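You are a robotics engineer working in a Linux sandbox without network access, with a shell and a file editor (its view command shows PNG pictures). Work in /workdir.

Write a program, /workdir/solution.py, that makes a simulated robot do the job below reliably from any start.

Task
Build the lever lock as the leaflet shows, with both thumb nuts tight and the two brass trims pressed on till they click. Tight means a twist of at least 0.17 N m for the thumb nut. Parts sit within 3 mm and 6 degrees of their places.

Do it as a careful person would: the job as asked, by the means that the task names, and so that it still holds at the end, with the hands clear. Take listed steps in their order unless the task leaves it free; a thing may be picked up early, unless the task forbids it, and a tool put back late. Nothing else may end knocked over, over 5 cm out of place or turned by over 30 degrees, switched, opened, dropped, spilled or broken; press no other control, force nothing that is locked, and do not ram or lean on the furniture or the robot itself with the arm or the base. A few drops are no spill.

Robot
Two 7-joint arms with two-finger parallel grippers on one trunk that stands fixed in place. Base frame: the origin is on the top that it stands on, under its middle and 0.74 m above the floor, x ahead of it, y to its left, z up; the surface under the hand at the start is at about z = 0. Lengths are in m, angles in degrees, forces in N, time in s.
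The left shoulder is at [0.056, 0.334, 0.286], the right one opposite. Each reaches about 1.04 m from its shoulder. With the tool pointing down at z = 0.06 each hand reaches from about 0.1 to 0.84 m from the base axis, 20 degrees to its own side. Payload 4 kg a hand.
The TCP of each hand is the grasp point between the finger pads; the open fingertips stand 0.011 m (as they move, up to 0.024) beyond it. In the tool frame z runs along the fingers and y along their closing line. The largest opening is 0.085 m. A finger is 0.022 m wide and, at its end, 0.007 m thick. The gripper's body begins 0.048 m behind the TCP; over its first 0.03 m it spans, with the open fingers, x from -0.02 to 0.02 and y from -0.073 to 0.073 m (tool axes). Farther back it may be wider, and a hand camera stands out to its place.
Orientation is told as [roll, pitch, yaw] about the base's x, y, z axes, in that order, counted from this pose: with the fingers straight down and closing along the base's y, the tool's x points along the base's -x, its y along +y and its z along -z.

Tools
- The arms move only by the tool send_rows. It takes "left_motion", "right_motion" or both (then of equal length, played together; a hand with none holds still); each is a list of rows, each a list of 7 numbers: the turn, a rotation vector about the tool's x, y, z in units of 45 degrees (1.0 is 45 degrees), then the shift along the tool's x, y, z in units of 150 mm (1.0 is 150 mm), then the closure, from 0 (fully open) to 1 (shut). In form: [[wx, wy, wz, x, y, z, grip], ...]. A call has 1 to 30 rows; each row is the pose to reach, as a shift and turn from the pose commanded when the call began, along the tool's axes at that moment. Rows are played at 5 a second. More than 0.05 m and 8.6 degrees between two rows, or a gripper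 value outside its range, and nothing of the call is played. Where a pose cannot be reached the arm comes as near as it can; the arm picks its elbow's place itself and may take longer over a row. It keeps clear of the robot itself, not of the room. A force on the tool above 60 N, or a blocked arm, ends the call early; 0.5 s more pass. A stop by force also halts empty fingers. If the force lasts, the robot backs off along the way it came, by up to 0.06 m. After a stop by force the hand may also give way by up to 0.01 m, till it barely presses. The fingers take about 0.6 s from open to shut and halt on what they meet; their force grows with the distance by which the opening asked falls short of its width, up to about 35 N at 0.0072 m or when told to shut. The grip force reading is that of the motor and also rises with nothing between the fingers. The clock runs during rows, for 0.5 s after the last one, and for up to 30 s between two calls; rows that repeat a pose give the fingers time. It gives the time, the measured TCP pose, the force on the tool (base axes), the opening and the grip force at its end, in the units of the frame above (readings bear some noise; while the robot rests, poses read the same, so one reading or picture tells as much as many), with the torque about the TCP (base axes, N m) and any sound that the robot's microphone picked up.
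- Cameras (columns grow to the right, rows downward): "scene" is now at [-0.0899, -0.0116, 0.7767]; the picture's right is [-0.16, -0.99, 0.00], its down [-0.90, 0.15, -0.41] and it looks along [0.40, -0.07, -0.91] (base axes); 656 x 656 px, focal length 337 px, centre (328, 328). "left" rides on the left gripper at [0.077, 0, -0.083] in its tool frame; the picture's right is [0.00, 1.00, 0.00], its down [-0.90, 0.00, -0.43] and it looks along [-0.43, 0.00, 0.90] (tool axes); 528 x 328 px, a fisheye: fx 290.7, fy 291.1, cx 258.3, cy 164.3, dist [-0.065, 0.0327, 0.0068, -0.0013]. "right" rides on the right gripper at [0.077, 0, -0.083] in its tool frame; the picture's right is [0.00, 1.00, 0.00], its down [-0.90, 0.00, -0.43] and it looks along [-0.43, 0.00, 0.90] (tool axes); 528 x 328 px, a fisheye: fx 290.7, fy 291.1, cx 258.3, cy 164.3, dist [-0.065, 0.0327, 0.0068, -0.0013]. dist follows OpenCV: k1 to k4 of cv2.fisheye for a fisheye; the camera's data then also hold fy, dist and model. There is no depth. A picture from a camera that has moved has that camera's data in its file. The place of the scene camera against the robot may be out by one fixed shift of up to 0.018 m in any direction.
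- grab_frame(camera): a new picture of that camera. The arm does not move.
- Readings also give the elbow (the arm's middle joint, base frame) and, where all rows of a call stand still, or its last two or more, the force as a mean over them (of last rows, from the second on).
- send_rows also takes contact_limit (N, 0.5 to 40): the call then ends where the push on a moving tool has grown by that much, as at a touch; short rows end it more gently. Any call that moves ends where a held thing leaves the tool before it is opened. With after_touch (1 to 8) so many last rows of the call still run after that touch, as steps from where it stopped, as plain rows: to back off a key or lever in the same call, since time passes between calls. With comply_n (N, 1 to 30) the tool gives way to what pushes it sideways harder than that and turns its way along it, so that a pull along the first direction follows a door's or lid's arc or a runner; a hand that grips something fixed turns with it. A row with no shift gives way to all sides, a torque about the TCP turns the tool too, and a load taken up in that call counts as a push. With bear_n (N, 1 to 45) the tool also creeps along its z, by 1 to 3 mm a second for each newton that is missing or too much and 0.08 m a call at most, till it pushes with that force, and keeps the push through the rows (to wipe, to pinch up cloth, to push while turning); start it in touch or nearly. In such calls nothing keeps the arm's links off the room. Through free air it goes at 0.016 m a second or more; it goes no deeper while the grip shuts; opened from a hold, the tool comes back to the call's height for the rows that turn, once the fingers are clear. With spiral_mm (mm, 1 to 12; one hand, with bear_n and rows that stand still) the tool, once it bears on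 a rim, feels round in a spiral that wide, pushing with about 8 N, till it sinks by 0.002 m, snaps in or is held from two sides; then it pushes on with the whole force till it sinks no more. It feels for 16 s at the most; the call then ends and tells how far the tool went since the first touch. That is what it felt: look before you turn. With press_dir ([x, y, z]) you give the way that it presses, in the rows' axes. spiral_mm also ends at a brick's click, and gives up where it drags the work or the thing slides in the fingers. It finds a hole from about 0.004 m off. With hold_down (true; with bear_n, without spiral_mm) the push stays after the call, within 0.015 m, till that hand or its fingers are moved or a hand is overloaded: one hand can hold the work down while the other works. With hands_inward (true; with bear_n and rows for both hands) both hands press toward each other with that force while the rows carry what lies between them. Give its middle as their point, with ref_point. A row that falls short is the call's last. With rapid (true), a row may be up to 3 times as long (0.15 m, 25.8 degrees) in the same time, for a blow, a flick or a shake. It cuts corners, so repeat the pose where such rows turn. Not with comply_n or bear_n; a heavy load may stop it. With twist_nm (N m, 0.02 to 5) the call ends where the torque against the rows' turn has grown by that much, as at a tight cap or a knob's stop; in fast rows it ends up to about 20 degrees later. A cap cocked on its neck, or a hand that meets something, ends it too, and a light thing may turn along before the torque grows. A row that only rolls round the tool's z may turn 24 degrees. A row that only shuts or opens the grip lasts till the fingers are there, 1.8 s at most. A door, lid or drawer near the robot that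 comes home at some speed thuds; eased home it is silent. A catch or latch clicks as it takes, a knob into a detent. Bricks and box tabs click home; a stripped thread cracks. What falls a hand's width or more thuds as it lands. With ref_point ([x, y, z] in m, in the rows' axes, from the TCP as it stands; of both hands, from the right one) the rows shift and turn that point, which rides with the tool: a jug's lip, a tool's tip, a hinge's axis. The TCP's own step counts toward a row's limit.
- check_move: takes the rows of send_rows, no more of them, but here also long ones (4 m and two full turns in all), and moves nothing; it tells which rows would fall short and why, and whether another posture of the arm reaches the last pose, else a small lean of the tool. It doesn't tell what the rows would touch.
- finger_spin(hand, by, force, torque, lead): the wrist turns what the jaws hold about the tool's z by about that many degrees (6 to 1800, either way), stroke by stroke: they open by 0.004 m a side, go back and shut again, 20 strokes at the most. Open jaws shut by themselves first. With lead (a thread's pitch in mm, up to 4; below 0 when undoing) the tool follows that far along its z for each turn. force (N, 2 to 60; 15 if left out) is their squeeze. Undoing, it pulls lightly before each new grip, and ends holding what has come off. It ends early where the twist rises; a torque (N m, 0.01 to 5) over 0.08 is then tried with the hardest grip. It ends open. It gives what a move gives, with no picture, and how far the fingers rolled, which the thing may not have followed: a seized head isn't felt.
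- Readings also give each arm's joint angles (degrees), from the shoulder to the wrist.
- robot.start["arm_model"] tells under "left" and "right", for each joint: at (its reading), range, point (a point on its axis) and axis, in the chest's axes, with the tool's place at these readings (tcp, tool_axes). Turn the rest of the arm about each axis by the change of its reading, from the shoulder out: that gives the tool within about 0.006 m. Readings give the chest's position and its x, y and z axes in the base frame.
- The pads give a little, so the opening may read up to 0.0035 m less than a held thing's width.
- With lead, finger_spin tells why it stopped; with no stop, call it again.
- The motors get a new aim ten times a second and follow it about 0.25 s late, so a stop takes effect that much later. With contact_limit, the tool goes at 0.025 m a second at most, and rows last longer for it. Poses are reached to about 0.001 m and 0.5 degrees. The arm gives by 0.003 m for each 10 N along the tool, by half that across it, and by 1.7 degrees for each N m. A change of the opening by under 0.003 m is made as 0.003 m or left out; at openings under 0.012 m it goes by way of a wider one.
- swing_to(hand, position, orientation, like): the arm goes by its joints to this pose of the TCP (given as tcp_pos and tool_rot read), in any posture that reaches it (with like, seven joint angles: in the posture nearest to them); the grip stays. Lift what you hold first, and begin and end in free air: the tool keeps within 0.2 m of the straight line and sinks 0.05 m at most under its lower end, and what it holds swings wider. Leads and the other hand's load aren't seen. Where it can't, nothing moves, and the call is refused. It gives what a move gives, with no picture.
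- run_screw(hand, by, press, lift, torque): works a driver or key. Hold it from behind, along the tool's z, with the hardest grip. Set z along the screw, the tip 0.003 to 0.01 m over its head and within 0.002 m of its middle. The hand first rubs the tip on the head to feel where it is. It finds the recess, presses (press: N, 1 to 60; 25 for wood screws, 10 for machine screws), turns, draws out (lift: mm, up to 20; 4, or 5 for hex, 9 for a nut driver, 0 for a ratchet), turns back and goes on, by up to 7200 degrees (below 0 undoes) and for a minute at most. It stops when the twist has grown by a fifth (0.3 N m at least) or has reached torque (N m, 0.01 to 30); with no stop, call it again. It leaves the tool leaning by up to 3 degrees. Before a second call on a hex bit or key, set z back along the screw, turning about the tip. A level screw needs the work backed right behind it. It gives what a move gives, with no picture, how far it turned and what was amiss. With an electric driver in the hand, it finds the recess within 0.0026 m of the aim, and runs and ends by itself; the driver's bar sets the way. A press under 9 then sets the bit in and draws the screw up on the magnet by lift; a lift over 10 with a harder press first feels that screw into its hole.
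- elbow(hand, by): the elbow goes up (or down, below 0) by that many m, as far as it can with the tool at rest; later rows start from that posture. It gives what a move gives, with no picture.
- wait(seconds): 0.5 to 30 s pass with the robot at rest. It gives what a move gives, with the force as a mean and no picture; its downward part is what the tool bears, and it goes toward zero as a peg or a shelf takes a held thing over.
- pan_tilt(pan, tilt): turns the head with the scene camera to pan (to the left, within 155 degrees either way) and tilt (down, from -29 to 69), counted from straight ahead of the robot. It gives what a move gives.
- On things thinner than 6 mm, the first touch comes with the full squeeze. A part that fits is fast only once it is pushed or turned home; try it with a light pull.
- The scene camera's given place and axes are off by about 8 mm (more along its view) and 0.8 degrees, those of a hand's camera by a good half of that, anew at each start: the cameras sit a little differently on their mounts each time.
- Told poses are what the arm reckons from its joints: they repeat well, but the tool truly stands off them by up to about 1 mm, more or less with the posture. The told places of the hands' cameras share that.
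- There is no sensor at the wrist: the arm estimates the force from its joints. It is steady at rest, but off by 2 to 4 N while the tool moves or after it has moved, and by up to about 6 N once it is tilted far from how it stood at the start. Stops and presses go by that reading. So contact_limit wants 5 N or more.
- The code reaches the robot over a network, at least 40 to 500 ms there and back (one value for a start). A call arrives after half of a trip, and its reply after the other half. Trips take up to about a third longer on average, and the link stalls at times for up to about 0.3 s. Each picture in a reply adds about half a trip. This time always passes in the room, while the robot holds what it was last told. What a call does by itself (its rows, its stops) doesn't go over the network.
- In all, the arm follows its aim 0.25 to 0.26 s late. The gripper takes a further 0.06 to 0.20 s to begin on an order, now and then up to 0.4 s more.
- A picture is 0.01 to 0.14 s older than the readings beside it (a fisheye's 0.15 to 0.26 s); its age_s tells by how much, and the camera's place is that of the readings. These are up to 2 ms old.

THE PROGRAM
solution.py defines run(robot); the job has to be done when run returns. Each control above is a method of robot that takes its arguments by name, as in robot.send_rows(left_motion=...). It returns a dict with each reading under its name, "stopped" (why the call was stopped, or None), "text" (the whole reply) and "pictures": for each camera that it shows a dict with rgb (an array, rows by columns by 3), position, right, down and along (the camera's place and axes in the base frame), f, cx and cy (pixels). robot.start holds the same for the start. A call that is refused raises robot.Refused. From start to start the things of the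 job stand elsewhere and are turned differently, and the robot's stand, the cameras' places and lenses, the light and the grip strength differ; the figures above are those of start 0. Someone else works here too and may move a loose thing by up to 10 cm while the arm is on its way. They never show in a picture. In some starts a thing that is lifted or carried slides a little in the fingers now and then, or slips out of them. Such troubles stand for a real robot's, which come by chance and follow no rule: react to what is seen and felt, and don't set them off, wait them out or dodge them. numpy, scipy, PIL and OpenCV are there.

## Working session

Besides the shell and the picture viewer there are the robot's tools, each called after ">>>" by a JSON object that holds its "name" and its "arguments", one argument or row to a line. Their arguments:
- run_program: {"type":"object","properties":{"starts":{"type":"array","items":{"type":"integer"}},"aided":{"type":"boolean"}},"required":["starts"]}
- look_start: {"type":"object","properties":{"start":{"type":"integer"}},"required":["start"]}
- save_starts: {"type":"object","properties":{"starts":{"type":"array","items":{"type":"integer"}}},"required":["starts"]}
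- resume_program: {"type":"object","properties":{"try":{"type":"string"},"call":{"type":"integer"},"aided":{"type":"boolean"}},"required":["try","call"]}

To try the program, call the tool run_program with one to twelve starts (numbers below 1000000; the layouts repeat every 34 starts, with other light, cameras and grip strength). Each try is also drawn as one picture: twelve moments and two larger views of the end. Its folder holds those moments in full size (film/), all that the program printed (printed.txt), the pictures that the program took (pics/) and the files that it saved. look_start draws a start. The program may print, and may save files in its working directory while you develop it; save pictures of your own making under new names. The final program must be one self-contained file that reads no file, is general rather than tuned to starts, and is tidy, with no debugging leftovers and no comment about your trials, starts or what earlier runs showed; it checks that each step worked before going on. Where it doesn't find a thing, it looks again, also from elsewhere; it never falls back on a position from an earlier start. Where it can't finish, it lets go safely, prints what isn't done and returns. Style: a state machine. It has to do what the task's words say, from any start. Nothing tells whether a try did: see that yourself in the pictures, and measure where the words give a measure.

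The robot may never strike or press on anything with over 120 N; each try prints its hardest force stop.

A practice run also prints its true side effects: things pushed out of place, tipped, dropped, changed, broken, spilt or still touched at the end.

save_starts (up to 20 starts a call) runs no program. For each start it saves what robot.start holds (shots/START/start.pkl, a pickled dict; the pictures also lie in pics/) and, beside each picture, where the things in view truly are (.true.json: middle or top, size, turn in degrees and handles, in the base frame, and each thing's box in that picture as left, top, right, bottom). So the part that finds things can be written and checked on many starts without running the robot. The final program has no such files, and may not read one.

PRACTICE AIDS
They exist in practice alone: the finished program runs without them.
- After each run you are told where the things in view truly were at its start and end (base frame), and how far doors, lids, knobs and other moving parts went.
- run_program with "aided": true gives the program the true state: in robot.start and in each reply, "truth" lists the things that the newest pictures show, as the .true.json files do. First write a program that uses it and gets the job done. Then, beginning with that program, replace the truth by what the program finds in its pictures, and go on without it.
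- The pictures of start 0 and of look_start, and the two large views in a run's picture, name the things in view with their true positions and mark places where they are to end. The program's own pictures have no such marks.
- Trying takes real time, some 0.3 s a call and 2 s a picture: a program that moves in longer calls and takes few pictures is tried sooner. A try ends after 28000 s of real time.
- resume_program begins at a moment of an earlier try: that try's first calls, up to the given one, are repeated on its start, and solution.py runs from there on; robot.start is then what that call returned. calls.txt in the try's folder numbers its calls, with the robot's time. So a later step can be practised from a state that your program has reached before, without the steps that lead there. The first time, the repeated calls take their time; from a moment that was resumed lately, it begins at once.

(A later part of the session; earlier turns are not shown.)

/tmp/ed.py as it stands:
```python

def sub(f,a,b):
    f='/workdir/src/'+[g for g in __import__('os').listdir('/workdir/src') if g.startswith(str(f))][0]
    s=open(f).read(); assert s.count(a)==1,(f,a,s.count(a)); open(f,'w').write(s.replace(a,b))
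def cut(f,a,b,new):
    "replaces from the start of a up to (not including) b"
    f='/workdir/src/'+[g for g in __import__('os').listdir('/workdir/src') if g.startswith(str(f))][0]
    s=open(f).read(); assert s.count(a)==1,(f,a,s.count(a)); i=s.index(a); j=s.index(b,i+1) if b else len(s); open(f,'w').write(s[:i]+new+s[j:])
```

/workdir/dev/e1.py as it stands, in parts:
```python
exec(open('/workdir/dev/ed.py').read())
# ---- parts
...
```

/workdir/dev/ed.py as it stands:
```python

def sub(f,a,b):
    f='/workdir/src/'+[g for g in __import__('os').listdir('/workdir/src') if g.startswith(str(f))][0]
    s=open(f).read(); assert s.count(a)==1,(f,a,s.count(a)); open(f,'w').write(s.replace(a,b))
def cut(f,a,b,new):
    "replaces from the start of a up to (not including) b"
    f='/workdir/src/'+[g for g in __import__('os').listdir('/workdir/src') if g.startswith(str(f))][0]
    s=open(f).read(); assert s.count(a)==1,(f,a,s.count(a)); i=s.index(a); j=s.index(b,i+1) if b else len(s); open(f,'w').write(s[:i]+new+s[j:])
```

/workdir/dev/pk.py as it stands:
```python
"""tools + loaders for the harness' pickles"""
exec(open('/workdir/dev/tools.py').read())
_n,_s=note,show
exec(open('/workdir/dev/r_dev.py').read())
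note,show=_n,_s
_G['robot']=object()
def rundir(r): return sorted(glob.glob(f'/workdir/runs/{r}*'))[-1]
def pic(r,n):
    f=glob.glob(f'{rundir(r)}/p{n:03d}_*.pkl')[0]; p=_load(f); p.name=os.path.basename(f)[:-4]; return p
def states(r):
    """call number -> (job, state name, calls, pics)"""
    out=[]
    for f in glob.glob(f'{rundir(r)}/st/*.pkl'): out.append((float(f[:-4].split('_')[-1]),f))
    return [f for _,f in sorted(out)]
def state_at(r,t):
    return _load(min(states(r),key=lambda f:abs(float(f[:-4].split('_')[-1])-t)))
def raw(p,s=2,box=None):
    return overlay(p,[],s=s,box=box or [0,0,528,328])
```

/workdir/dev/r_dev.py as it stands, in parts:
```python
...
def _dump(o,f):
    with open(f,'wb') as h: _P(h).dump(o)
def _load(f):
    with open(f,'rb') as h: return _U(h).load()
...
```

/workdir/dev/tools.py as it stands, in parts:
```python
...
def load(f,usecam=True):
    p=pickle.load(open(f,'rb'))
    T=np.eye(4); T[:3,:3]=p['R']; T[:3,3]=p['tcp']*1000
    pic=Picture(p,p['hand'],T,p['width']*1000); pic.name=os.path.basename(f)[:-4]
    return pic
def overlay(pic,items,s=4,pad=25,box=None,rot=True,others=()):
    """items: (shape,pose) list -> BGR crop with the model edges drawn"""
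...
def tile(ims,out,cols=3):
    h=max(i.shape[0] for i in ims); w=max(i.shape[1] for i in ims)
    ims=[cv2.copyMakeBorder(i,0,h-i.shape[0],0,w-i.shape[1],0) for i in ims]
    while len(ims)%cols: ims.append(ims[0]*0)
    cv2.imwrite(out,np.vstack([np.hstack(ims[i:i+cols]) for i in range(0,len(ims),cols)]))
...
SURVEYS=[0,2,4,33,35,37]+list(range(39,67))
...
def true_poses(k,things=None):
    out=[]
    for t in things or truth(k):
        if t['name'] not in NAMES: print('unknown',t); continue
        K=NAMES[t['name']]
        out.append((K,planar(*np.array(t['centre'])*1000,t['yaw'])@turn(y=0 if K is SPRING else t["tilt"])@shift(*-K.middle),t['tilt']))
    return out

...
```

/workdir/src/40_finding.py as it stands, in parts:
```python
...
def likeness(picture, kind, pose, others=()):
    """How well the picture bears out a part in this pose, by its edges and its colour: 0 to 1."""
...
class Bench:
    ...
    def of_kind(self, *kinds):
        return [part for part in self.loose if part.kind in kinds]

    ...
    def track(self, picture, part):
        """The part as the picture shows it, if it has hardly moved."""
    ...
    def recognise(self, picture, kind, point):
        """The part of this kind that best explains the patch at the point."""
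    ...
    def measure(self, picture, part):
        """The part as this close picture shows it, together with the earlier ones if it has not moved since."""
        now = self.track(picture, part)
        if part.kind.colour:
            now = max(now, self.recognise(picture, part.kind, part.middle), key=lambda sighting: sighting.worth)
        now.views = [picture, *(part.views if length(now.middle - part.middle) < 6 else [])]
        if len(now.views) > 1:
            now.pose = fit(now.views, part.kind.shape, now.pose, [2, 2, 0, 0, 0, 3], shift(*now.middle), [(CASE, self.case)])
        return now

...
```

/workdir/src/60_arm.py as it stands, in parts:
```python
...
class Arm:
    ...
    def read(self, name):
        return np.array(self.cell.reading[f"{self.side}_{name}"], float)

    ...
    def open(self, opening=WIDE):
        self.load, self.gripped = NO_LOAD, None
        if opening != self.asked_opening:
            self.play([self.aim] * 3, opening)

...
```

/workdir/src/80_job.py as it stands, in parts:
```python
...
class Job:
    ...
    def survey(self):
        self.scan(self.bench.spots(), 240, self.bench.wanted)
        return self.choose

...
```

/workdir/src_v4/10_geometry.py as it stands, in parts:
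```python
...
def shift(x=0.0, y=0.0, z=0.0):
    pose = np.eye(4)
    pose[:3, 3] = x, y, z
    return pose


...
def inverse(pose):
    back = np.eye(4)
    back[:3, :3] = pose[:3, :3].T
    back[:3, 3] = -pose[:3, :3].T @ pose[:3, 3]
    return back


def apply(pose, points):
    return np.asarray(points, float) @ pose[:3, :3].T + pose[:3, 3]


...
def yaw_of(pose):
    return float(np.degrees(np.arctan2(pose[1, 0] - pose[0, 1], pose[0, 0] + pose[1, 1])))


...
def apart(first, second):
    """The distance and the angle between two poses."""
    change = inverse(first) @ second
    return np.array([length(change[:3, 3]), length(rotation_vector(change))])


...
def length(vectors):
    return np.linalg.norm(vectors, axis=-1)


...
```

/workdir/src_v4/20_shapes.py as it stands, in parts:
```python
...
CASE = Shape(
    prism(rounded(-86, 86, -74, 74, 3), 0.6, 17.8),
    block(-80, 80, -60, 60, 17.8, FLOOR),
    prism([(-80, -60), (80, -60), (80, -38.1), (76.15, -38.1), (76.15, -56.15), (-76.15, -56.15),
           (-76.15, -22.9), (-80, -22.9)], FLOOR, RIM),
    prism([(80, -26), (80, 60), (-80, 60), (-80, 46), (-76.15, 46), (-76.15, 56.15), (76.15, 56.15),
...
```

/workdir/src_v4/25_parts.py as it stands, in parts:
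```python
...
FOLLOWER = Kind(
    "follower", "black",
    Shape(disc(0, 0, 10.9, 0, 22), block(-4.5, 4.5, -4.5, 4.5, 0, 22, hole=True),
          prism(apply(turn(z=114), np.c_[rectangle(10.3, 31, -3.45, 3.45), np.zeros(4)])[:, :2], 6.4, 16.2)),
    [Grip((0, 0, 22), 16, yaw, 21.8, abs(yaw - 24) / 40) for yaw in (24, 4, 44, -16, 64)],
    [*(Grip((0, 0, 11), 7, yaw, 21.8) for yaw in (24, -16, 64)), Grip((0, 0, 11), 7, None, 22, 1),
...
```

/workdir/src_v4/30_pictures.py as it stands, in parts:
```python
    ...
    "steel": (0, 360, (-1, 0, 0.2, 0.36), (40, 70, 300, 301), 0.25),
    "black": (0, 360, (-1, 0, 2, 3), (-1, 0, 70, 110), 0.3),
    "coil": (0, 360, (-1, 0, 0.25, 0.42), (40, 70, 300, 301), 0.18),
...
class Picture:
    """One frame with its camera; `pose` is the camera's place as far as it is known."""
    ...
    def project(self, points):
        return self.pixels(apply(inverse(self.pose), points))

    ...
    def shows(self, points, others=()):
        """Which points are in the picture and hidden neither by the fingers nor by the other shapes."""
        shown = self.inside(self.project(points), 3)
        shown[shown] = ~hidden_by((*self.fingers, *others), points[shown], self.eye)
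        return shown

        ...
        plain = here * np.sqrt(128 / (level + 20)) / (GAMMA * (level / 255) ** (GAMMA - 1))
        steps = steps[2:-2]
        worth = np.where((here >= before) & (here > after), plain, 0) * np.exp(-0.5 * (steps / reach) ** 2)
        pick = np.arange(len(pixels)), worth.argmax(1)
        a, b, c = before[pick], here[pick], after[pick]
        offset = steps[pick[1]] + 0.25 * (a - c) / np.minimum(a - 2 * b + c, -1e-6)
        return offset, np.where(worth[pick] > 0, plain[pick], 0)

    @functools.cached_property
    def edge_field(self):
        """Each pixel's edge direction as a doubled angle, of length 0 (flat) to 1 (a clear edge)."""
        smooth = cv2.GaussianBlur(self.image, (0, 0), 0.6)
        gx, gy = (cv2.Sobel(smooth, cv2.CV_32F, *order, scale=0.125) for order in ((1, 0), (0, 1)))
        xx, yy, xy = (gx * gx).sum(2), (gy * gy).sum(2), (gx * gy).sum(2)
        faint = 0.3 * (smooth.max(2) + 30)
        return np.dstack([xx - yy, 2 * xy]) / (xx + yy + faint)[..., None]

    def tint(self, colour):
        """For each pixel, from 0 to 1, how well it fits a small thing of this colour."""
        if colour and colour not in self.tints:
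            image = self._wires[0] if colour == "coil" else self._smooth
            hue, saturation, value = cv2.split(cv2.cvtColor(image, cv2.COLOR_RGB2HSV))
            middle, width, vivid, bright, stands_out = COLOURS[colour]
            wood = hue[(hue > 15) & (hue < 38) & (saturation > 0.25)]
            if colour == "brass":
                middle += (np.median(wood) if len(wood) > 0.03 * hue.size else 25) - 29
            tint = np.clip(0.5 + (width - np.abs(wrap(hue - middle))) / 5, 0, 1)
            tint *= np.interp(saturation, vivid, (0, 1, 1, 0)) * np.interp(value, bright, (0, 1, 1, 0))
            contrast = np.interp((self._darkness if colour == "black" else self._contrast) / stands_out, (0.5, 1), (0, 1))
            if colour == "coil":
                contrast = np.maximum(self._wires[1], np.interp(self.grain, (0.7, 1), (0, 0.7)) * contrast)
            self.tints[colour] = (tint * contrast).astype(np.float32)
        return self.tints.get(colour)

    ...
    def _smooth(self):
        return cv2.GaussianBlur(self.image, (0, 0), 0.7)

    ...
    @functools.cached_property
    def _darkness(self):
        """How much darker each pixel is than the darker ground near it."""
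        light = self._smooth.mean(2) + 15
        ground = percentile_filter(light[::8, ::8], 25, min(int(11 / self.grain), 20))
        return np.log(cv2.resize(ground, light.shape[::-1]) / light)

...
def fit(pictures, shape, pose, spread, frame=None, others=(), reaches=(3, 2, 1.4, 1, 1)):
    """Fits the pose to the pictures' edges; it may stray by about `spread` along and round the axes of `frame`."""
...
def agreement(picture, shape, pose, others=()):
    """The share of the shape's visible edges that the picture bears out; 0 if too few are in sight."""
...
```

```bash
cd /workdir; ls runs/028_start219/o0[12]*; cat > dev/tmp.py <<'EOF'
exec(open('/workdir/dev/pk.py').read())
job,name,_,n=state_at('028_start219',238); print(name,n)
part=job.bench.of_kind(FOLLOWER)[0]; print(part.middle,part.worth)
ims=[overlay(pic('028_start219',k),[(FOLLOWER.shape,part.pose)],s=1.5,box=[0,0,528,328]) for k in range(n+1,n+5)]
tile(ims,'v/m.png',2)
EOF
OMP_NUM_THREADS=1 python dev/tmp.py
```

```text
runs/028_start219/o012_align.jpg
runs/028_start219/o013_inspect.jpg
runs/028_start219/o015_align.jpg
runs/028_start219/o016_inspect.jpg
runs/028_start219/o018_align.jpg
runs/028_start219/o019_inspect.jpg
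runs/028_start219/o021_examine.jpg
runs/028_start219/o022_approach.jpg
runs/028_start219/o026_examine.jpg
runs/028_start219/o027_approach.jpg
inspect 18
[160.97 363.28  11.  ] 0.6409443616867065
```

View /workdir/v/m.png

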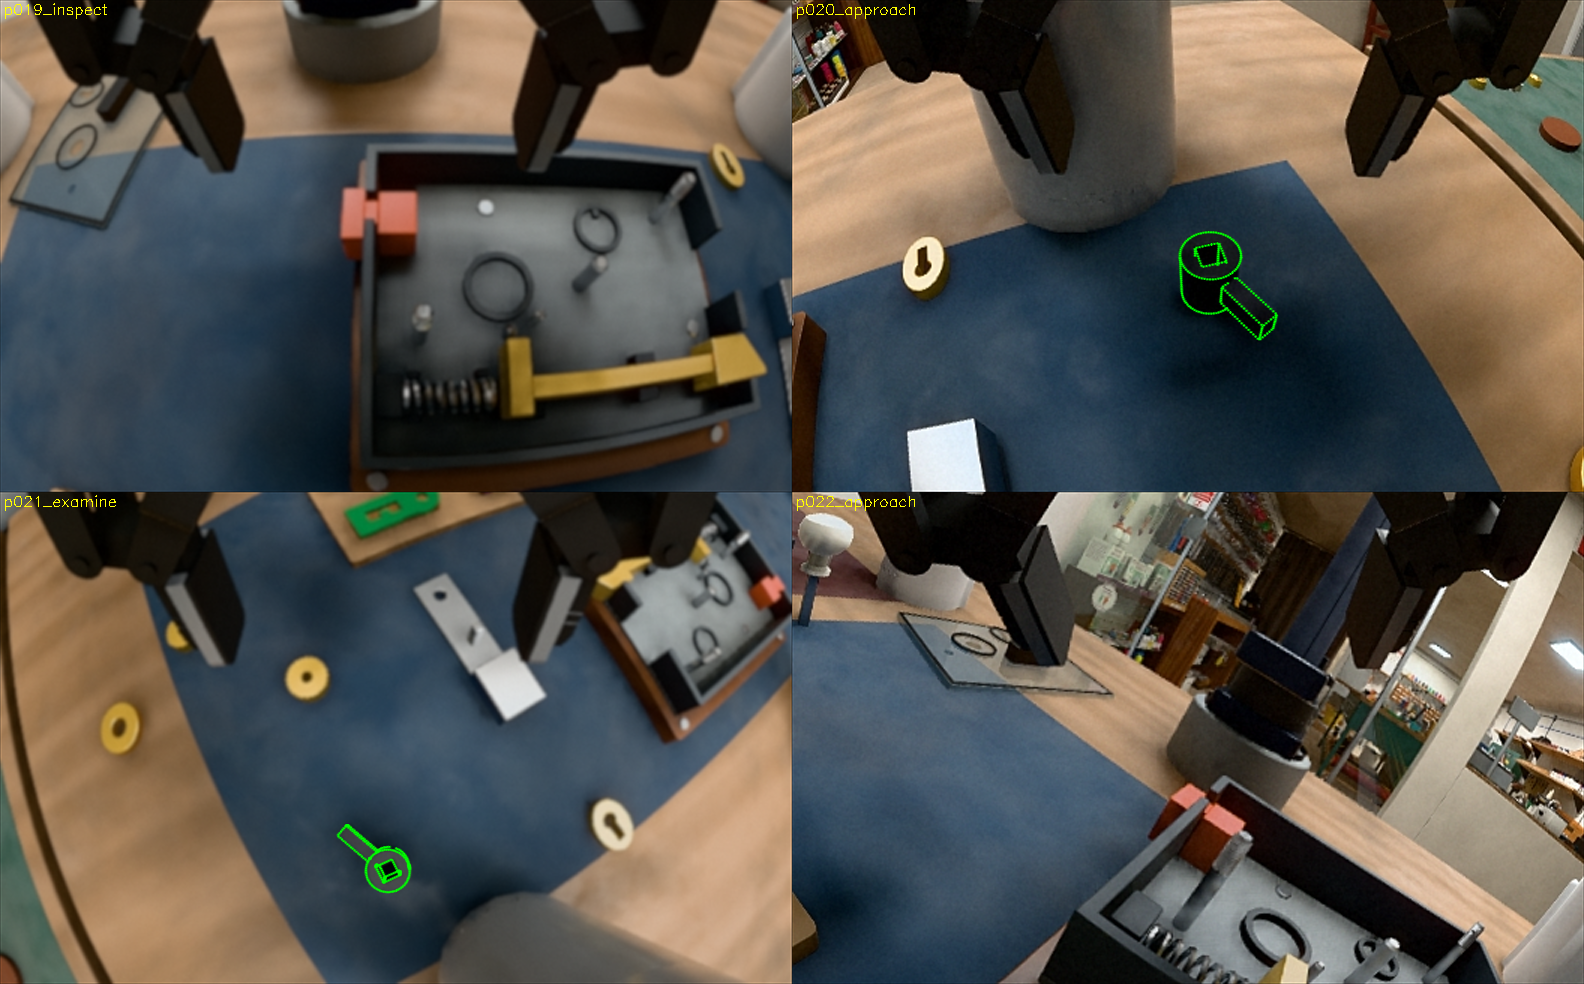

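```bash
cd /workdir; cat > dev/tmp.py <<'EOF'
exec(open('/workdir/dev/pk.py').read())
job,name,_,n=state_at('028_start219',238)
part=job.bench.of_kind(FOLLOWER)[0]
ims=[]
for k in (20,21):
    p=pic('028_start219',k)
    pose=fit([p],FOLLOWER.shape,part.pose,[2,2,0,0,0,3],shift(*part.middle))
    now=job.bench.track(p,part); rec=job.bench.recognise(p,FOLLOWER,part.middle)
    print(k,agreement(p,FOLLOWER.shape,pose),likeness(p,FOLLOWER,pose),'track',now.worth,yaw_of(inverse(part.pose)@now.pose),'rec',rec.worth,yaw_of(inverse(part.pose)@rec.pose))
    c=p.project(part.middle).astype(int); box=[*(c-50),*(c+50)]
    ims.append(overlay(p,[],s=4,box=box)); 
    q=Picture.__new__(Picture); q.__dict__.update(p.__dict__); q.rgb=np.clip(p.rgb*3.0,0,255).astype(np.uint8); ims.append(overlay(q,[(FOLLOWER.shape,now.pose)],s=4,box=box))
    q=Picture.__new__(Picture); q.__dict__.update(p.__dict__); q.rgb=np.dstack([p.tint('black')*255]*3).astype(np.uint8); ims.append(overlay(q,[],s=4,box=box))
    q=Picture.__new__(Picture); q.__dict__.update(p.__dict__); q.rgb=np.dstack([length(p.edge_field)*255]*3).astype(np.uint8); ims.append(overlay(q,[],s=4,box=box))
tile(ims,'v/m.png',4)
EOF
OMP_NUM_THREADS=1 python dev/tmp.py; grep -h -A1 "plan follower" runs/02[678]*/log.txt | grep -v cpu | head -0; for f in runs/02[678]*/log.txt; do grep -v '>>\|cpu' $f | grep -A1 -m1 "plan follower" | grep "close look" | cut -d' ' -f5,9-11; done | sort | tr '\n' ';'
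```

```text
20 0.4617704309008584 0.42194634675979614 track 0.42196235060691833 -0.9120429539181942 rec 0.43129870295524597 -15.75798728475254
21 0.4428588234718197 0.18090063333511353 track 0.29711848497390747 -7.461257761744447 rec 0.13787618279457092 96.7459083597912
0.04 [-0.00 -0.00 -0.02];0.05 [0.00 -0.00 -8.03];0.43 [0.00 0.00 -15.76];0.45 [-0.00 0.00 0.36];0.52 [0.00 0.00 -3.83];0.54 [-0.00 -0.00 -0.24];0.55 [0.00 -0.00 -0.56];0.55 [0.00 -0.00 0.79];0.57 [0.00 -0.00 0.41];0.59 [-0.00 -0.00 -1.93];0.65 [0.00 -0.00 0.87];0.65 [0.00 -0.00 1.18];0.65 [0.00 0.00 0.71];0.67 [0.00 -0.00 0.70];0.69 [0.00 -0.00 0.35];0.70 [-0.00 -0.00 0.34];0.70 [0.00 0.00 0.54];0.71 [-0.00 0.00 0.08];0.71 [-0.00 0.00 0.42];0.72 [0.00 -0.00 0.05];0.72 [0.00 0.00 1.84];0.73 [-0.00 -0.00 -0.92];0.74 [-0.00 -0.00 -0.57];0.76 [-0.00 0.00 0.98];0.76 [0.00 0.00 -1.27];0.77 [-0.00 -0.00 -3.46];0.77 [-0.00 0.00 0.28];0.77 [0.00 -0.00 -0.30];0.77 [0.00 0.00 0.06];0.79 [0.00 -0.00 0.39];0.82 [-0.00 0.00 -0.72];0.84 [-0.00 -0.00 0.11];
```

View /workdir/v/m.png

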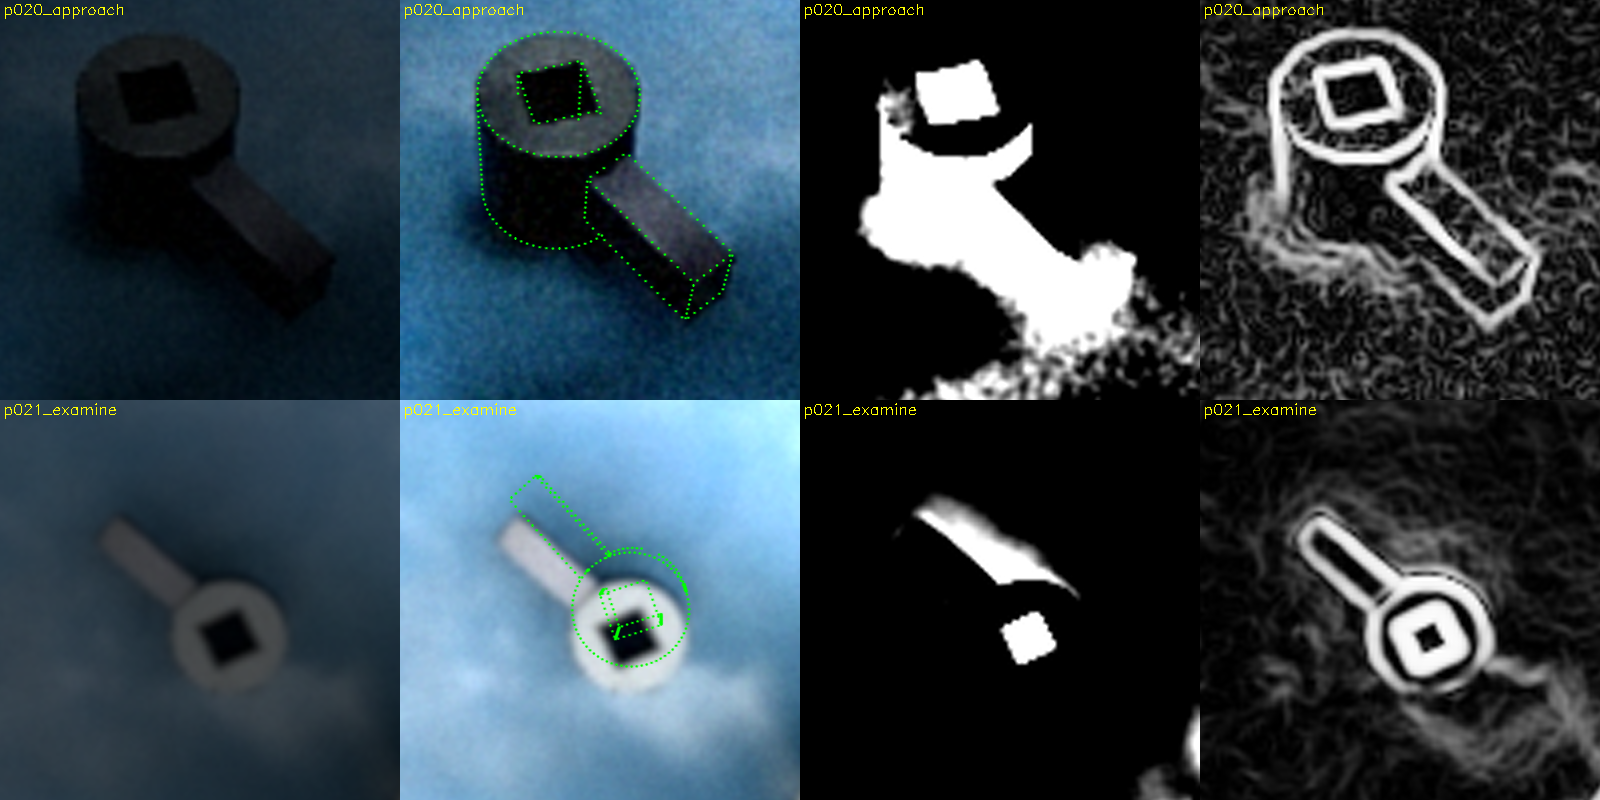

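```bash
cd /workdir; cat dev/t_find.py; cat > dev/t_fol.py <<'EOF'
exec(open('/workdir/dev/pk.py').read())
if not os.path.exists('dev/foldata.pkl'):
    D=[]
    for d in sorted(glob.glob('runs/02[678]_*')):
        R=os.path.basename(d)
        if not os.path.exists(d+'/log.txt'): continue
        L=[l.split() for l in open(d+'/log.txt') if '>> grasp 3' in l]
        if not L: continue
        fs=sorted(states(R),key=lambda f:abs(float(f[:-4].split('_')[-1])-float(L[-1][1][:-1])))[:3]
        for f in fs:
            job,name,_,n=_load(f)
            if name=='grasp' and job.kind is FOLLOWER:
                D.append((R,pic(R,n),job.part.pose,job.bench.case)); break
    D.append(('219a',pic('028_start219',20),*D[[d[0] for d in D].index('028_start219')][2:])); D.append(('219b',pic('028_start219',21),*D[-1][2:]))
    _dump(D,'dev/foldata.pkl')
D=_load('dev/foldata.pkl'); ims=[]; W=[]
for R,p,pose,case in D:
    pose=fit([p],FOLLOWER.shape,pose,[2,2,0,0,0,3]); W.append(likeness(p,FOLLOWER,pose))
    c=p.project(apply(pose,FOLLOWER.middle)).astype(int); box=[*(c-48),*(c+48)]; p.name='%s %.2f'%(R[-3:],W[-1])
    ims.append(overlay(p,[],s=1.5,box=box))
    q=Picture.__new__(Picture); q.__dict__.update(p.__dict__); q.rgb=np.dstack([p.tint('black')*255]*3).astype(np.uint8); q.name=''; ims.append(overlay(q,[],s=1.5,box=box))
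print(np.sort(W).round(2)); tile(ims,'v/m.png',10)
EOF
export OMP_NUM_THREADS=1; python dev/t_fol.py; cat > /tmp/e3.py <<'EOF'
exec(open('/workdir/dev/ed.py').read())
sub(30,'''            contrast = np.interp((self._darkness if colour == "black" else self._contrast) / stands_out, (0.5, 1), (0, 1))
''','''            contrast = np.interp((self._blackness if colour == "black" else self._contrast) / stands_out, (0.5, 1), (0, 1))
''')
cut(30,'    def _darkness','    @functools.cached_property\n    def _wires','''    def _blackness(self):
        """How much darker or greyer each pixel is than the ground near it. Shadows keep the ground's colour and count less."""
        light = self._smooth.mean(2) + 15
        chroma = np.ptp(cv2.GaussianBlur(self.image, (0, 0), 1.0), axis=2) / (self._smooth.max(2) + 15)
        ground_light, ground_chroma = (cv2.resize(percentile_filter(layer[::8, ::8], rank, min(int(11 / self.grain), 20)), light.shape[::-1])
                                       for layer, rank in ((light, 25), (chroma, 40)))
        return np.maximum(np.log(ground_light / light), 1.3 * (ground_chroma - chroma)) * np.interp(chroma, (0.25, 0.45), (1, 0.3))

''')
EOF
python /tmp/e3.py; python dev/t_fol.py
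```

```text
exec(open('/workdir/dev/tools.py').read())
def bench_of(k,verbose=True):
    pics,C=survey(k); C=fit([pics[2]],CASE,C,[3,3,2,.5,.5,3]); C=planar(*C[:2,3],0,yaw_of(C)); b=Bench(C,room_of(k,C)); t0=time.time(); n=[]
    for p in pics[2:]: b.observe(p); n.append(len(b.missing()))
    out=[f'{k}: {time.time()-t0:.0f}s',n,[(p.kind.name,float(round(p.worth,2))) for p in b.loose if p.worth<0.58]]
    for K in set(b.wanted):
        if sum(p.kind is K for p in b.loose)<b.wanted.count(K): out.append('MISSING '+K.name)
    for K,T,t in true_poses(k):
        c=[p for p in b.loose if p.kind is K]
        if c:
            p=min(c,key=lambda p:length(p.middle-apply(T,K.middle))); d=length(p.middle-apply(T,K.middle))
            a=min(length(rotation_vector(inverse(p.pose@tw)@T)) for tw in K.twins) if t<20 else abs(tilt_of(p.pose)-t)
            if d>4 or a>(10 if K not in (KNOB,) else 50): out.append(f'BAD {K.name} {d:.0f}mm {a:.0f}deg w{p.worth:.2f}')
    if verbose: print(*out,flush=True)
    pickle.dump(dict(case=C,loose=[(p.kind.name,p.pose,p.worth,p.distance) for p in b.loose]),open(f'/workdir/dev/bench/{k%34}.pkl','wb'))
    return b,pics
if __name__=='__main__':
    for k in (list(map(int,sys.argv[1:])) if sys.argv[1] not in 'ab' else SURVEYS['ab'.index(sys.argv[1])::2]): bench_of(k)Traceback (most recent call last):
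  File "/workdir/dev/t_fol.py", line 13, in <module>
    D.append((R,pic(R,n),job.part.pose,job.bench.case)); break
                         ^^^^^^^^
AttributeError: 'Job' object has no attribute 'part'
Traceback (most recent call last):
  File "/workdir/dev/t_fol.py", line 13, in <module>
    D.append((R,pic(R,n),job.part.pose,job.bench.case)); break
                         ^^^^^^^^
AttributeError: 'Job' object has no attribute 'part'
```

View /workdir/v/m.png

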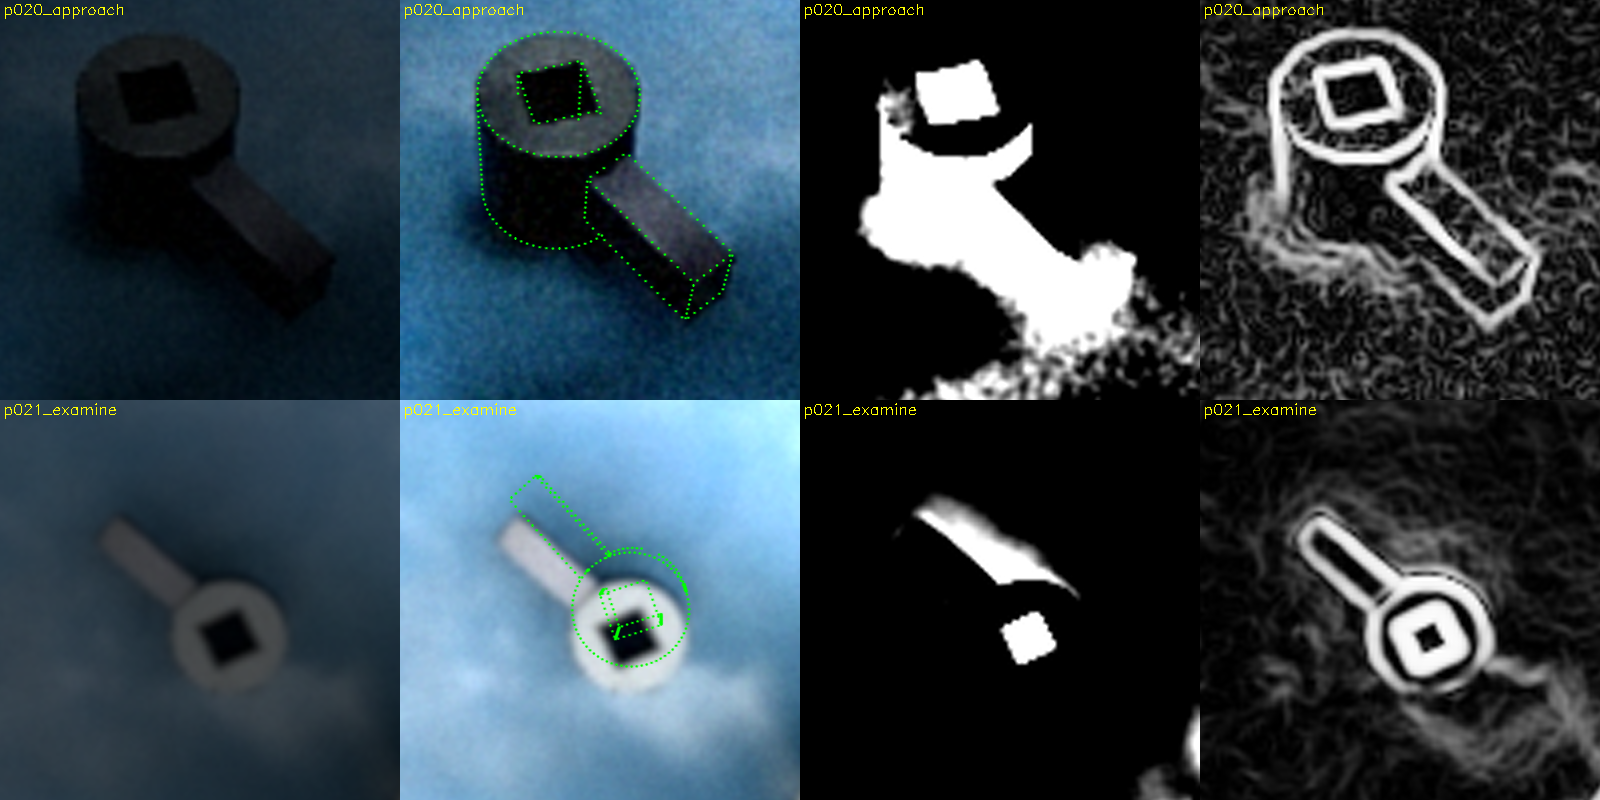

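```bash
cd /workdir; sed -i 's/job.part.pose,job.bench.case/job.plan.part.pose,job.bench.case/' dev/t_fol.py; export OMP_NUM_THREADS=1; python dev/t_fol.py
```

```text
[0.46 0.58 0.59 0.6  0.6  0.6  0.61 0.62 0.63 0.63 0.64 0.64 0.64 0.65 0.65 0.65 0.65 0.65 0.66 0.66 0.67 0.69 0.69 0.71 0.72 0.72 0.75 0.76 0.77 0.77 0.78 0.78 0.79 0.81]
```

View /workdir/v/m.png

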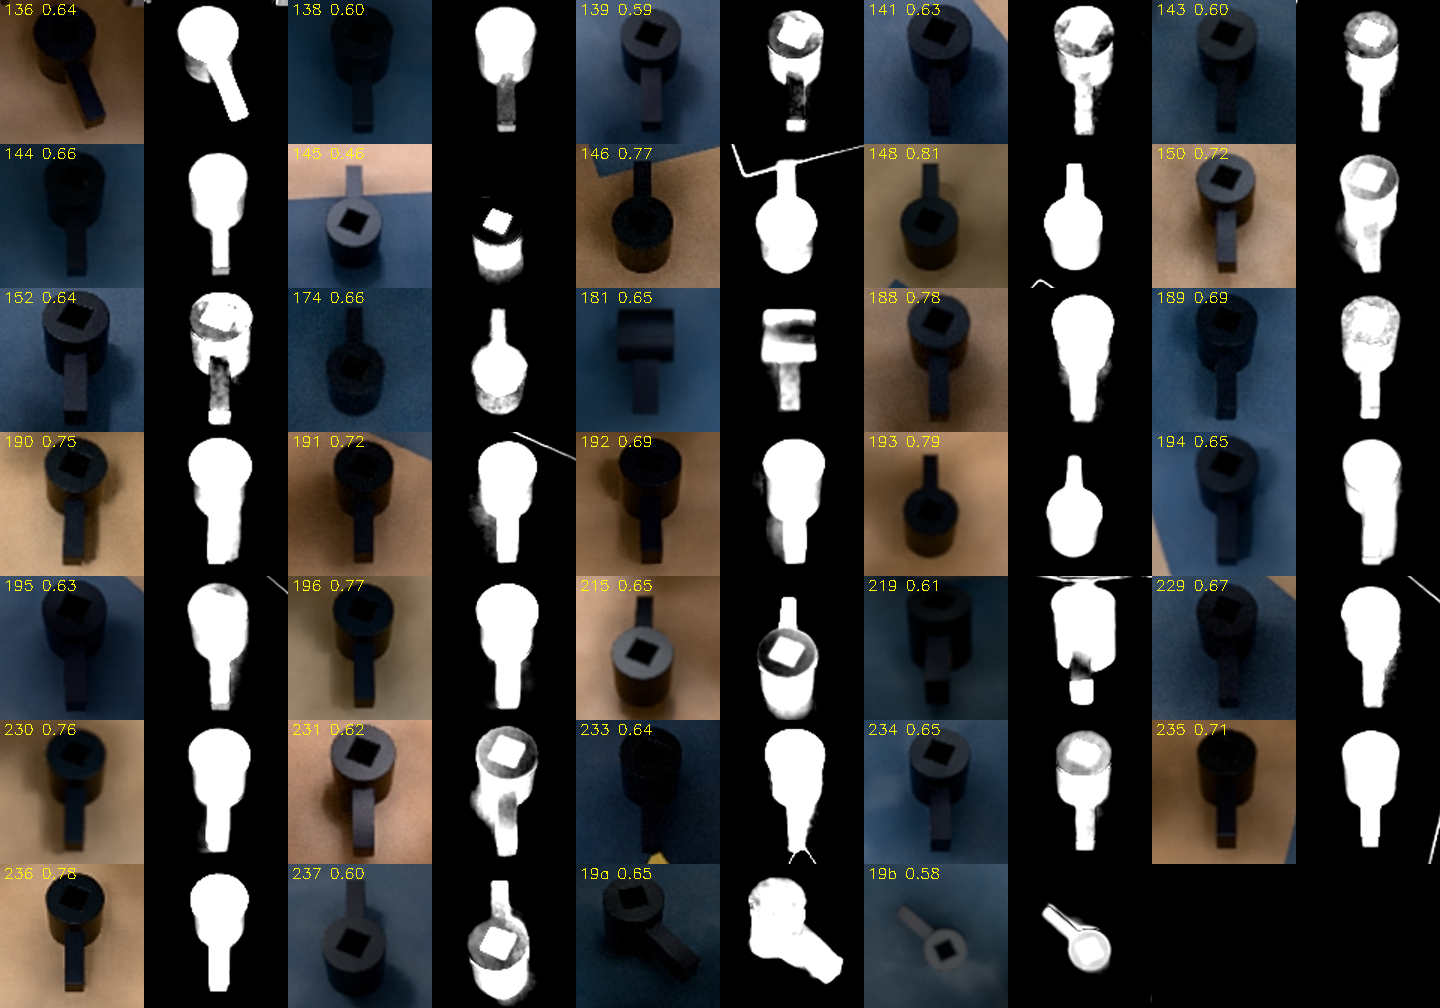

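```bash
cd /workdir; cat > /tmp/e4.py <<'EOF'
exec(open('/workdir/dev/ed.py').read())
sub(30,'"black": (0, 360, (-1, 0, 2, 3), (-1, 0, 70, 110), 0.3)','"black": (0, 360, (-1, 0, 2, 3), (-1, 0, 85, 135), 0.3)')
sub(30,'1.3 * (ground_chroma - chroma)','1.5 * (ground_chroma - chroma)')
sub(40,'''            now = max(now, self.recognise(picture, part.kind, part.middle), key=lambda sighting: sighting.worth)
''','''            anew = self.recognise(picture, part.kind, part.middle)
            now = anew if anew.worth > now.worth + 0.02 else now
''')
EOF
python /tmp/e4.py; export OMP_NUM_THREADS=1; python dev/t_fol.py; cp -r dev/bench /tmp/bench_old; (time python dev/t_find.py a > /tmp/a.txt) 2>&1 | grep real & python dev/t_find.py b > /tmp/b.txt; wait; cat /tmp/a.txt /tmp/b.txt | cut -c1-220
```

```text
[0.52 0.6  0.61 0.61 0.62 0.63 0.63 0.63 0.64 0.64 0.64 0.65 0.65 0.66 0.66 0.67 0.67 0.67 0.68 0.69 0.69 0.71 0.71 0.71 0.73 0.76 0.76 0.77 0.77 0.78 0.78 0.78 0.79 0.81]
real	5m11.615s
0: 16s [11, 6, 2, 0, 0, 0, 0, 0, 0] []
4: 21s [11, 5, 2, 1, 1, 0, 0, 0, 0] [] BAD key barrel 0mm 25deg w0.81
35: 14s [11, 10, 4, 0, 0, 0, 0, 0] [] BAD spring 4mm 153deg w0.66
39: 17s [10, 8, 6, 1, 0, 0, 0, 0, 0] [] BAD spring 3mm 13deg w0.69
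41: 20s [11, 6, 3, 1, 1, 1, 1, 1] [('spring', 0.54)]
43: 25s [13, 9, 5, 3, 2, 2, 1, 1, 0] [] BAD spring 2mm 13deg w0.67
45: 18s [8, 6, 1, 1, 1, 1, 1, 1] [('yellow lever', 0.56), ('spring', 0.53)] BAD spring 492mm 76deg w0.53
47: 23s [14, 6, 2, 2, 2, 1, 1, 1, 1] [('follower', 0.56), ('spring', 0.53)] BAD spring 3mm 150deg w0.53 BAD follower 18mm 164deg w0.56 BAD sleeve 11mm 1deg w0.80
49: 17s [9, 6, 1, 0, 0, 0, 0, 0, 0] []
51: 21s [14, 6, 5, 1, 1, 1, 0] [('spring', 0.58)]
53: 21s [11, 6, 5, 2, 1, 1, 0, 0, 0] [] BAD key barrel 1mm 15deg w0.69
55: 17s [11, 7, 5, 2, 1, 1, 0, 0] [] BAD key barrel 1mm 32deg w0.80
57: 18s [13, 9, 4, 1] [] MISSING oval trim
59: 13s [8, 3, 3, 1, 1, 0, 0, 0] [] BAD key barrel 0mm 22deg w0.80
61: 20s [11, 6, 3, 1, 1, 1, 1, 1] [('spring', 0.31)] BAD spring 471mm 17deg w0.31
63: 14s [13, 6, 3, 0, 0, 0, 0, 0] [('spring', 0.56)]
65: 16s [14, 7, 3, 0, 0, 0, 0, 0] []
2: 25s [12, 10, 4, 4, 1, 0, 0] [] BAD follower 21mm 168deg w0.67
33: 21s [13, 11, 5, 1, 1, 0, 0, 0] [('green lever', 0.56)]
37: 24s [9, 4, 2, 0, 0, 0, 0] [] BAD key barrel 0mm 116deg w0.67
40: 31s [13, 10, 5, 2, 1, 0, 0, 0] [('lever board', 0.58)] BAD key barrel 1mm 25deg w0.79
42: 29s [10, 3, 3, 3, 3, 2, 2, 2] [('follower', 0.52), ('spring', 0.47)] BAD key barrel 1mm 71deg w0.71
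44: 19s [13, 10, 3, 1, 0, 0, 0, 0] []
46: 22s [12, 8, 4, 2, 2, 0, 0, 0, 0] [] BAD spring 2mm 14deg w0.64
48: 20s [11, 5, 3, 1, 1, 0, 0, 0, 0] [] BAD key barrel 0mm 22deg w0.70
50: 18s [11, 4, 1, 1, 1, 0, 0, 0] [] BAD key barrel 1mm 46deg w0.87
52: 18s [13, 8, 5, 1, 1, 1, 1, 1] [('spring', 0.42)] BAD spring 4mm 120deg w0.42 BAD key barrel 1mm 105deg w0.77
54: 19s [13, 8, 2, 1, 1, 0, 0, 0] [] BAD spring 9mm 104deg w0.59
56: 21s [13, 11, 3, 3, 1, 1, 1, 0] []
58: 20s [14, 8, 3, 1, 0, 0, 0, 0, 0] [] BAD spring 1mm 150deg w0.70
60: 15s [14, 7, 2, 0, 0, 0, 0] [('spring', 0.57)] BAD key barrel 1mm 25deg w0.74
62: 17s [12, 7, 2, 1, 0, 0, 0, 0] [] BAD key barrel 2mm 18deg w0.66
64: 25s [14, 9, 2, 1, 1, 2, 2, 2] [('sleeve', 0.58), ('key', 0.31)] MISSING lever board BAD red lever 19mm 2deg w0.69 BAD blue lever 17mm 0deg w0.78 BAD yellow lever 10mm 1deg w0.72 BAD green lever 10mm 1deg w0.58 BAD pu
66: 20s [11, 9, 5, 3, 1, 1, 1, 1] [('spring', 0.46)] BAD spring 3mm 19deg w0.46 BAD key barrel 0mm 88deg w0.75
```

```bash
cd /workdir; cat > dev/tmp.py <<'EOF'
exec(open('/workdir/dev/tools.py').read())
for k in SURVEYS:
    T=[T for K,T,t in true_poses(k) if K is FOLLOWER]
    s='%d '%k
    for d in ('/tmp/bench_old','dev/bench'):
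        L=pickle.load(open(f'{d}/{k%34}.pkl','rb'))['loose']; f=[l for l in L if l[0]=='follower']
        s+=' | %d '%len(L)+(' '.join('w%.2f d%.0f'%(l[2],l[3])+(' err %.0f %.0f'%tuple(apart(l[1],T[0])) if T else '') for l in f))
    print(s)
EOF
python dev/tmp.py
```

```text
0  | 22 w0.78 d340 err 1 0 | 22 w0.76 d340 err 1 0
2  | 22 w0.79 d360 err 0 1 | 22 w0.67 d487 err 2 168
4  | 22 w0.64 d299 err 1 1 | 22 w0.65 d299 err 1 0
33  | 22 w0.73 d366 err 2 1 | 22 w0.65 d366 err 2 1
35  | 22 w0.73 d336 err 1 0 | 22 w0.68 d336 err 1 0
37  | 22 w0.80 d345 err 0 1 | 22 w0.76 d345 err 0 1
39  | 22 w0.60 d322 err 1 1 | 22 w0.66 d322 err 1 1
40  | 22 w0.79 d364 err 1 1 | 22 w0.76 d365 err 1 1
41  | 22 w0.68 d330 err 0 0 | 22 w0.74 d330 err 0 0
42  | 22 w0.77 d277 err 0 1 | 22 w0.52 d368 err 1 0
43  | 22 w0.83 d326 err 1 0 | 22 w0.85 d326 err 1 0
44  | 22 w0.81 d356 err 1 1 | 22 w0.76 d356 err 1 1
45  | 22 w0.63 d343 err 2 0 | 22 w0.75 d343 err 2 0
46  | 22 w0.76 d346 err 2 0 | 22 w0.71 d346 err 2 0
47  | 22 w0.59 d348 err 1 0 | 22 w0.56 d404 err 1 164
48  | 22 w0.80 d393 err 1 1 | 22 w0.81 d347 err 0 1
49  | 22 w0.71 d356 err 1 3 | 22 w0.71 d357 err 1 3
50  | 22 w0.76 d327 err 1 1 | 22 w0.73 d327 err 1 1
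51  | 22 w0.77 d347 err 0 0 | 22 w0.78 d347 err 0 0
52  | 22 w0.75 d347 err 1 1 | 22 w0.76 d348 err 1 0
53  | 22 w0.66 d336 err 1 2 | 22 w0.71 d336 err 0 1
54  | 22 w0.56 d278 err 1 0 | 22 w0.67 d278 err 1 0
55  | 22 w0.75 d345 err 1 0 | 22 w0.82 d345 err 1 0
56  | 22 w0.80 d334 err 1 0 | 22 w0.84 d334 err 1 0
57  | 21 w0.82 d364 err 1 0 | 21 w0.84 d364 err 1 0
58  | 22 w0.79 d347 err 1 1 | 22 w0.67 d347 err 1 2
59  | 22 w0.67 d341 err 1 0 | 22 w0.63 d341 err 0 1
60  | 22 w0.75 d347 err 1 0 | 22 w0.77 d347 err 1 0
61  | 22 w0.77 d343 err 2 1 | 22 w0.69 d335 err 2 1
62  | 22 w0.75 d339 err 2 0 | 22 w0.73 d339 err 2 0
63  | 22 w0.75 d304 err 1 0 | 22 w0.60 d373 err 1 1
64  | 21 w0.73 d383 err 1 1 | 21 w0.60 d343 err 0 1
65  | 22 w0.74 d367 err 1 0 | 22 w0.68 d367 err 1 0
66  | 22 w0.77 d312 err 1 1 | 22 w0.81 d312 err 1 1
```

```bash
cd /workdir; cat > dev/t_fol2.py <<'EOF'
exec(open('/workdir/dev/pk.py').read())
if not os.path.exists('dev/foldata2.pkl'):
    D=[]
    for k in SURVEYS:
        pics,C=survey(k); T=[l[1] for l in pickle.load(open(f'/tmp/bench_old/{k%34}.pkl','rb'))['loose'] if l[0]=='follower'][0]
        for p in pics[2:]:
            pts=apply(T,FOLLOWER.shape.points)
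            if p.shows(pts,[(CASE,C)]).mean()>.95 and length(p.eye-T[:3,3])<450:
                pose=fit([p],FOLLOWER.shape,T,[2,2,0,0,0,3])
                if agreement(p,FOLLOWER.shape,pose)>0.4: D.append((str(k),p,pose,C))
    _dump(D,'dev/foldata2.pkl')
D=_load('dev/foldata2.pkl'); ims=[]; W=[likeness(p,FOLLOWER,pose) for R,p,pose,case in D]
for i in np.argsort(W)[:30]:
    R,p,pose,case=D[i]
    c=p.project(apply(pose,FOLLOWER.middle)).astype(int); box=[*(c-28),*(c+28)]; p.name='%s %.2f'%(R[-3:],W[i])
    ims.append(overlay(p,[],s=2.5,box=box))
    q=Picture.__new__(Picture); q.__dict__.update(p.__dict__); q.rgb=np.dstack([p.tint('black')*255]*3).astype(np.uint8); q.name=''; ims.append(overlay(q,[],s=2.5,box=box))
print(len(W),np.percentile(W,[0,5,10,25,50,75]).round(2)); tile(ims,'v/m.png',10)
EOF
OMP_NUM_THREADS=1 python dev/t_fol2.py
```

```text
80 [0.41 0.54 0.6  0.67 0.73 0.79]
```

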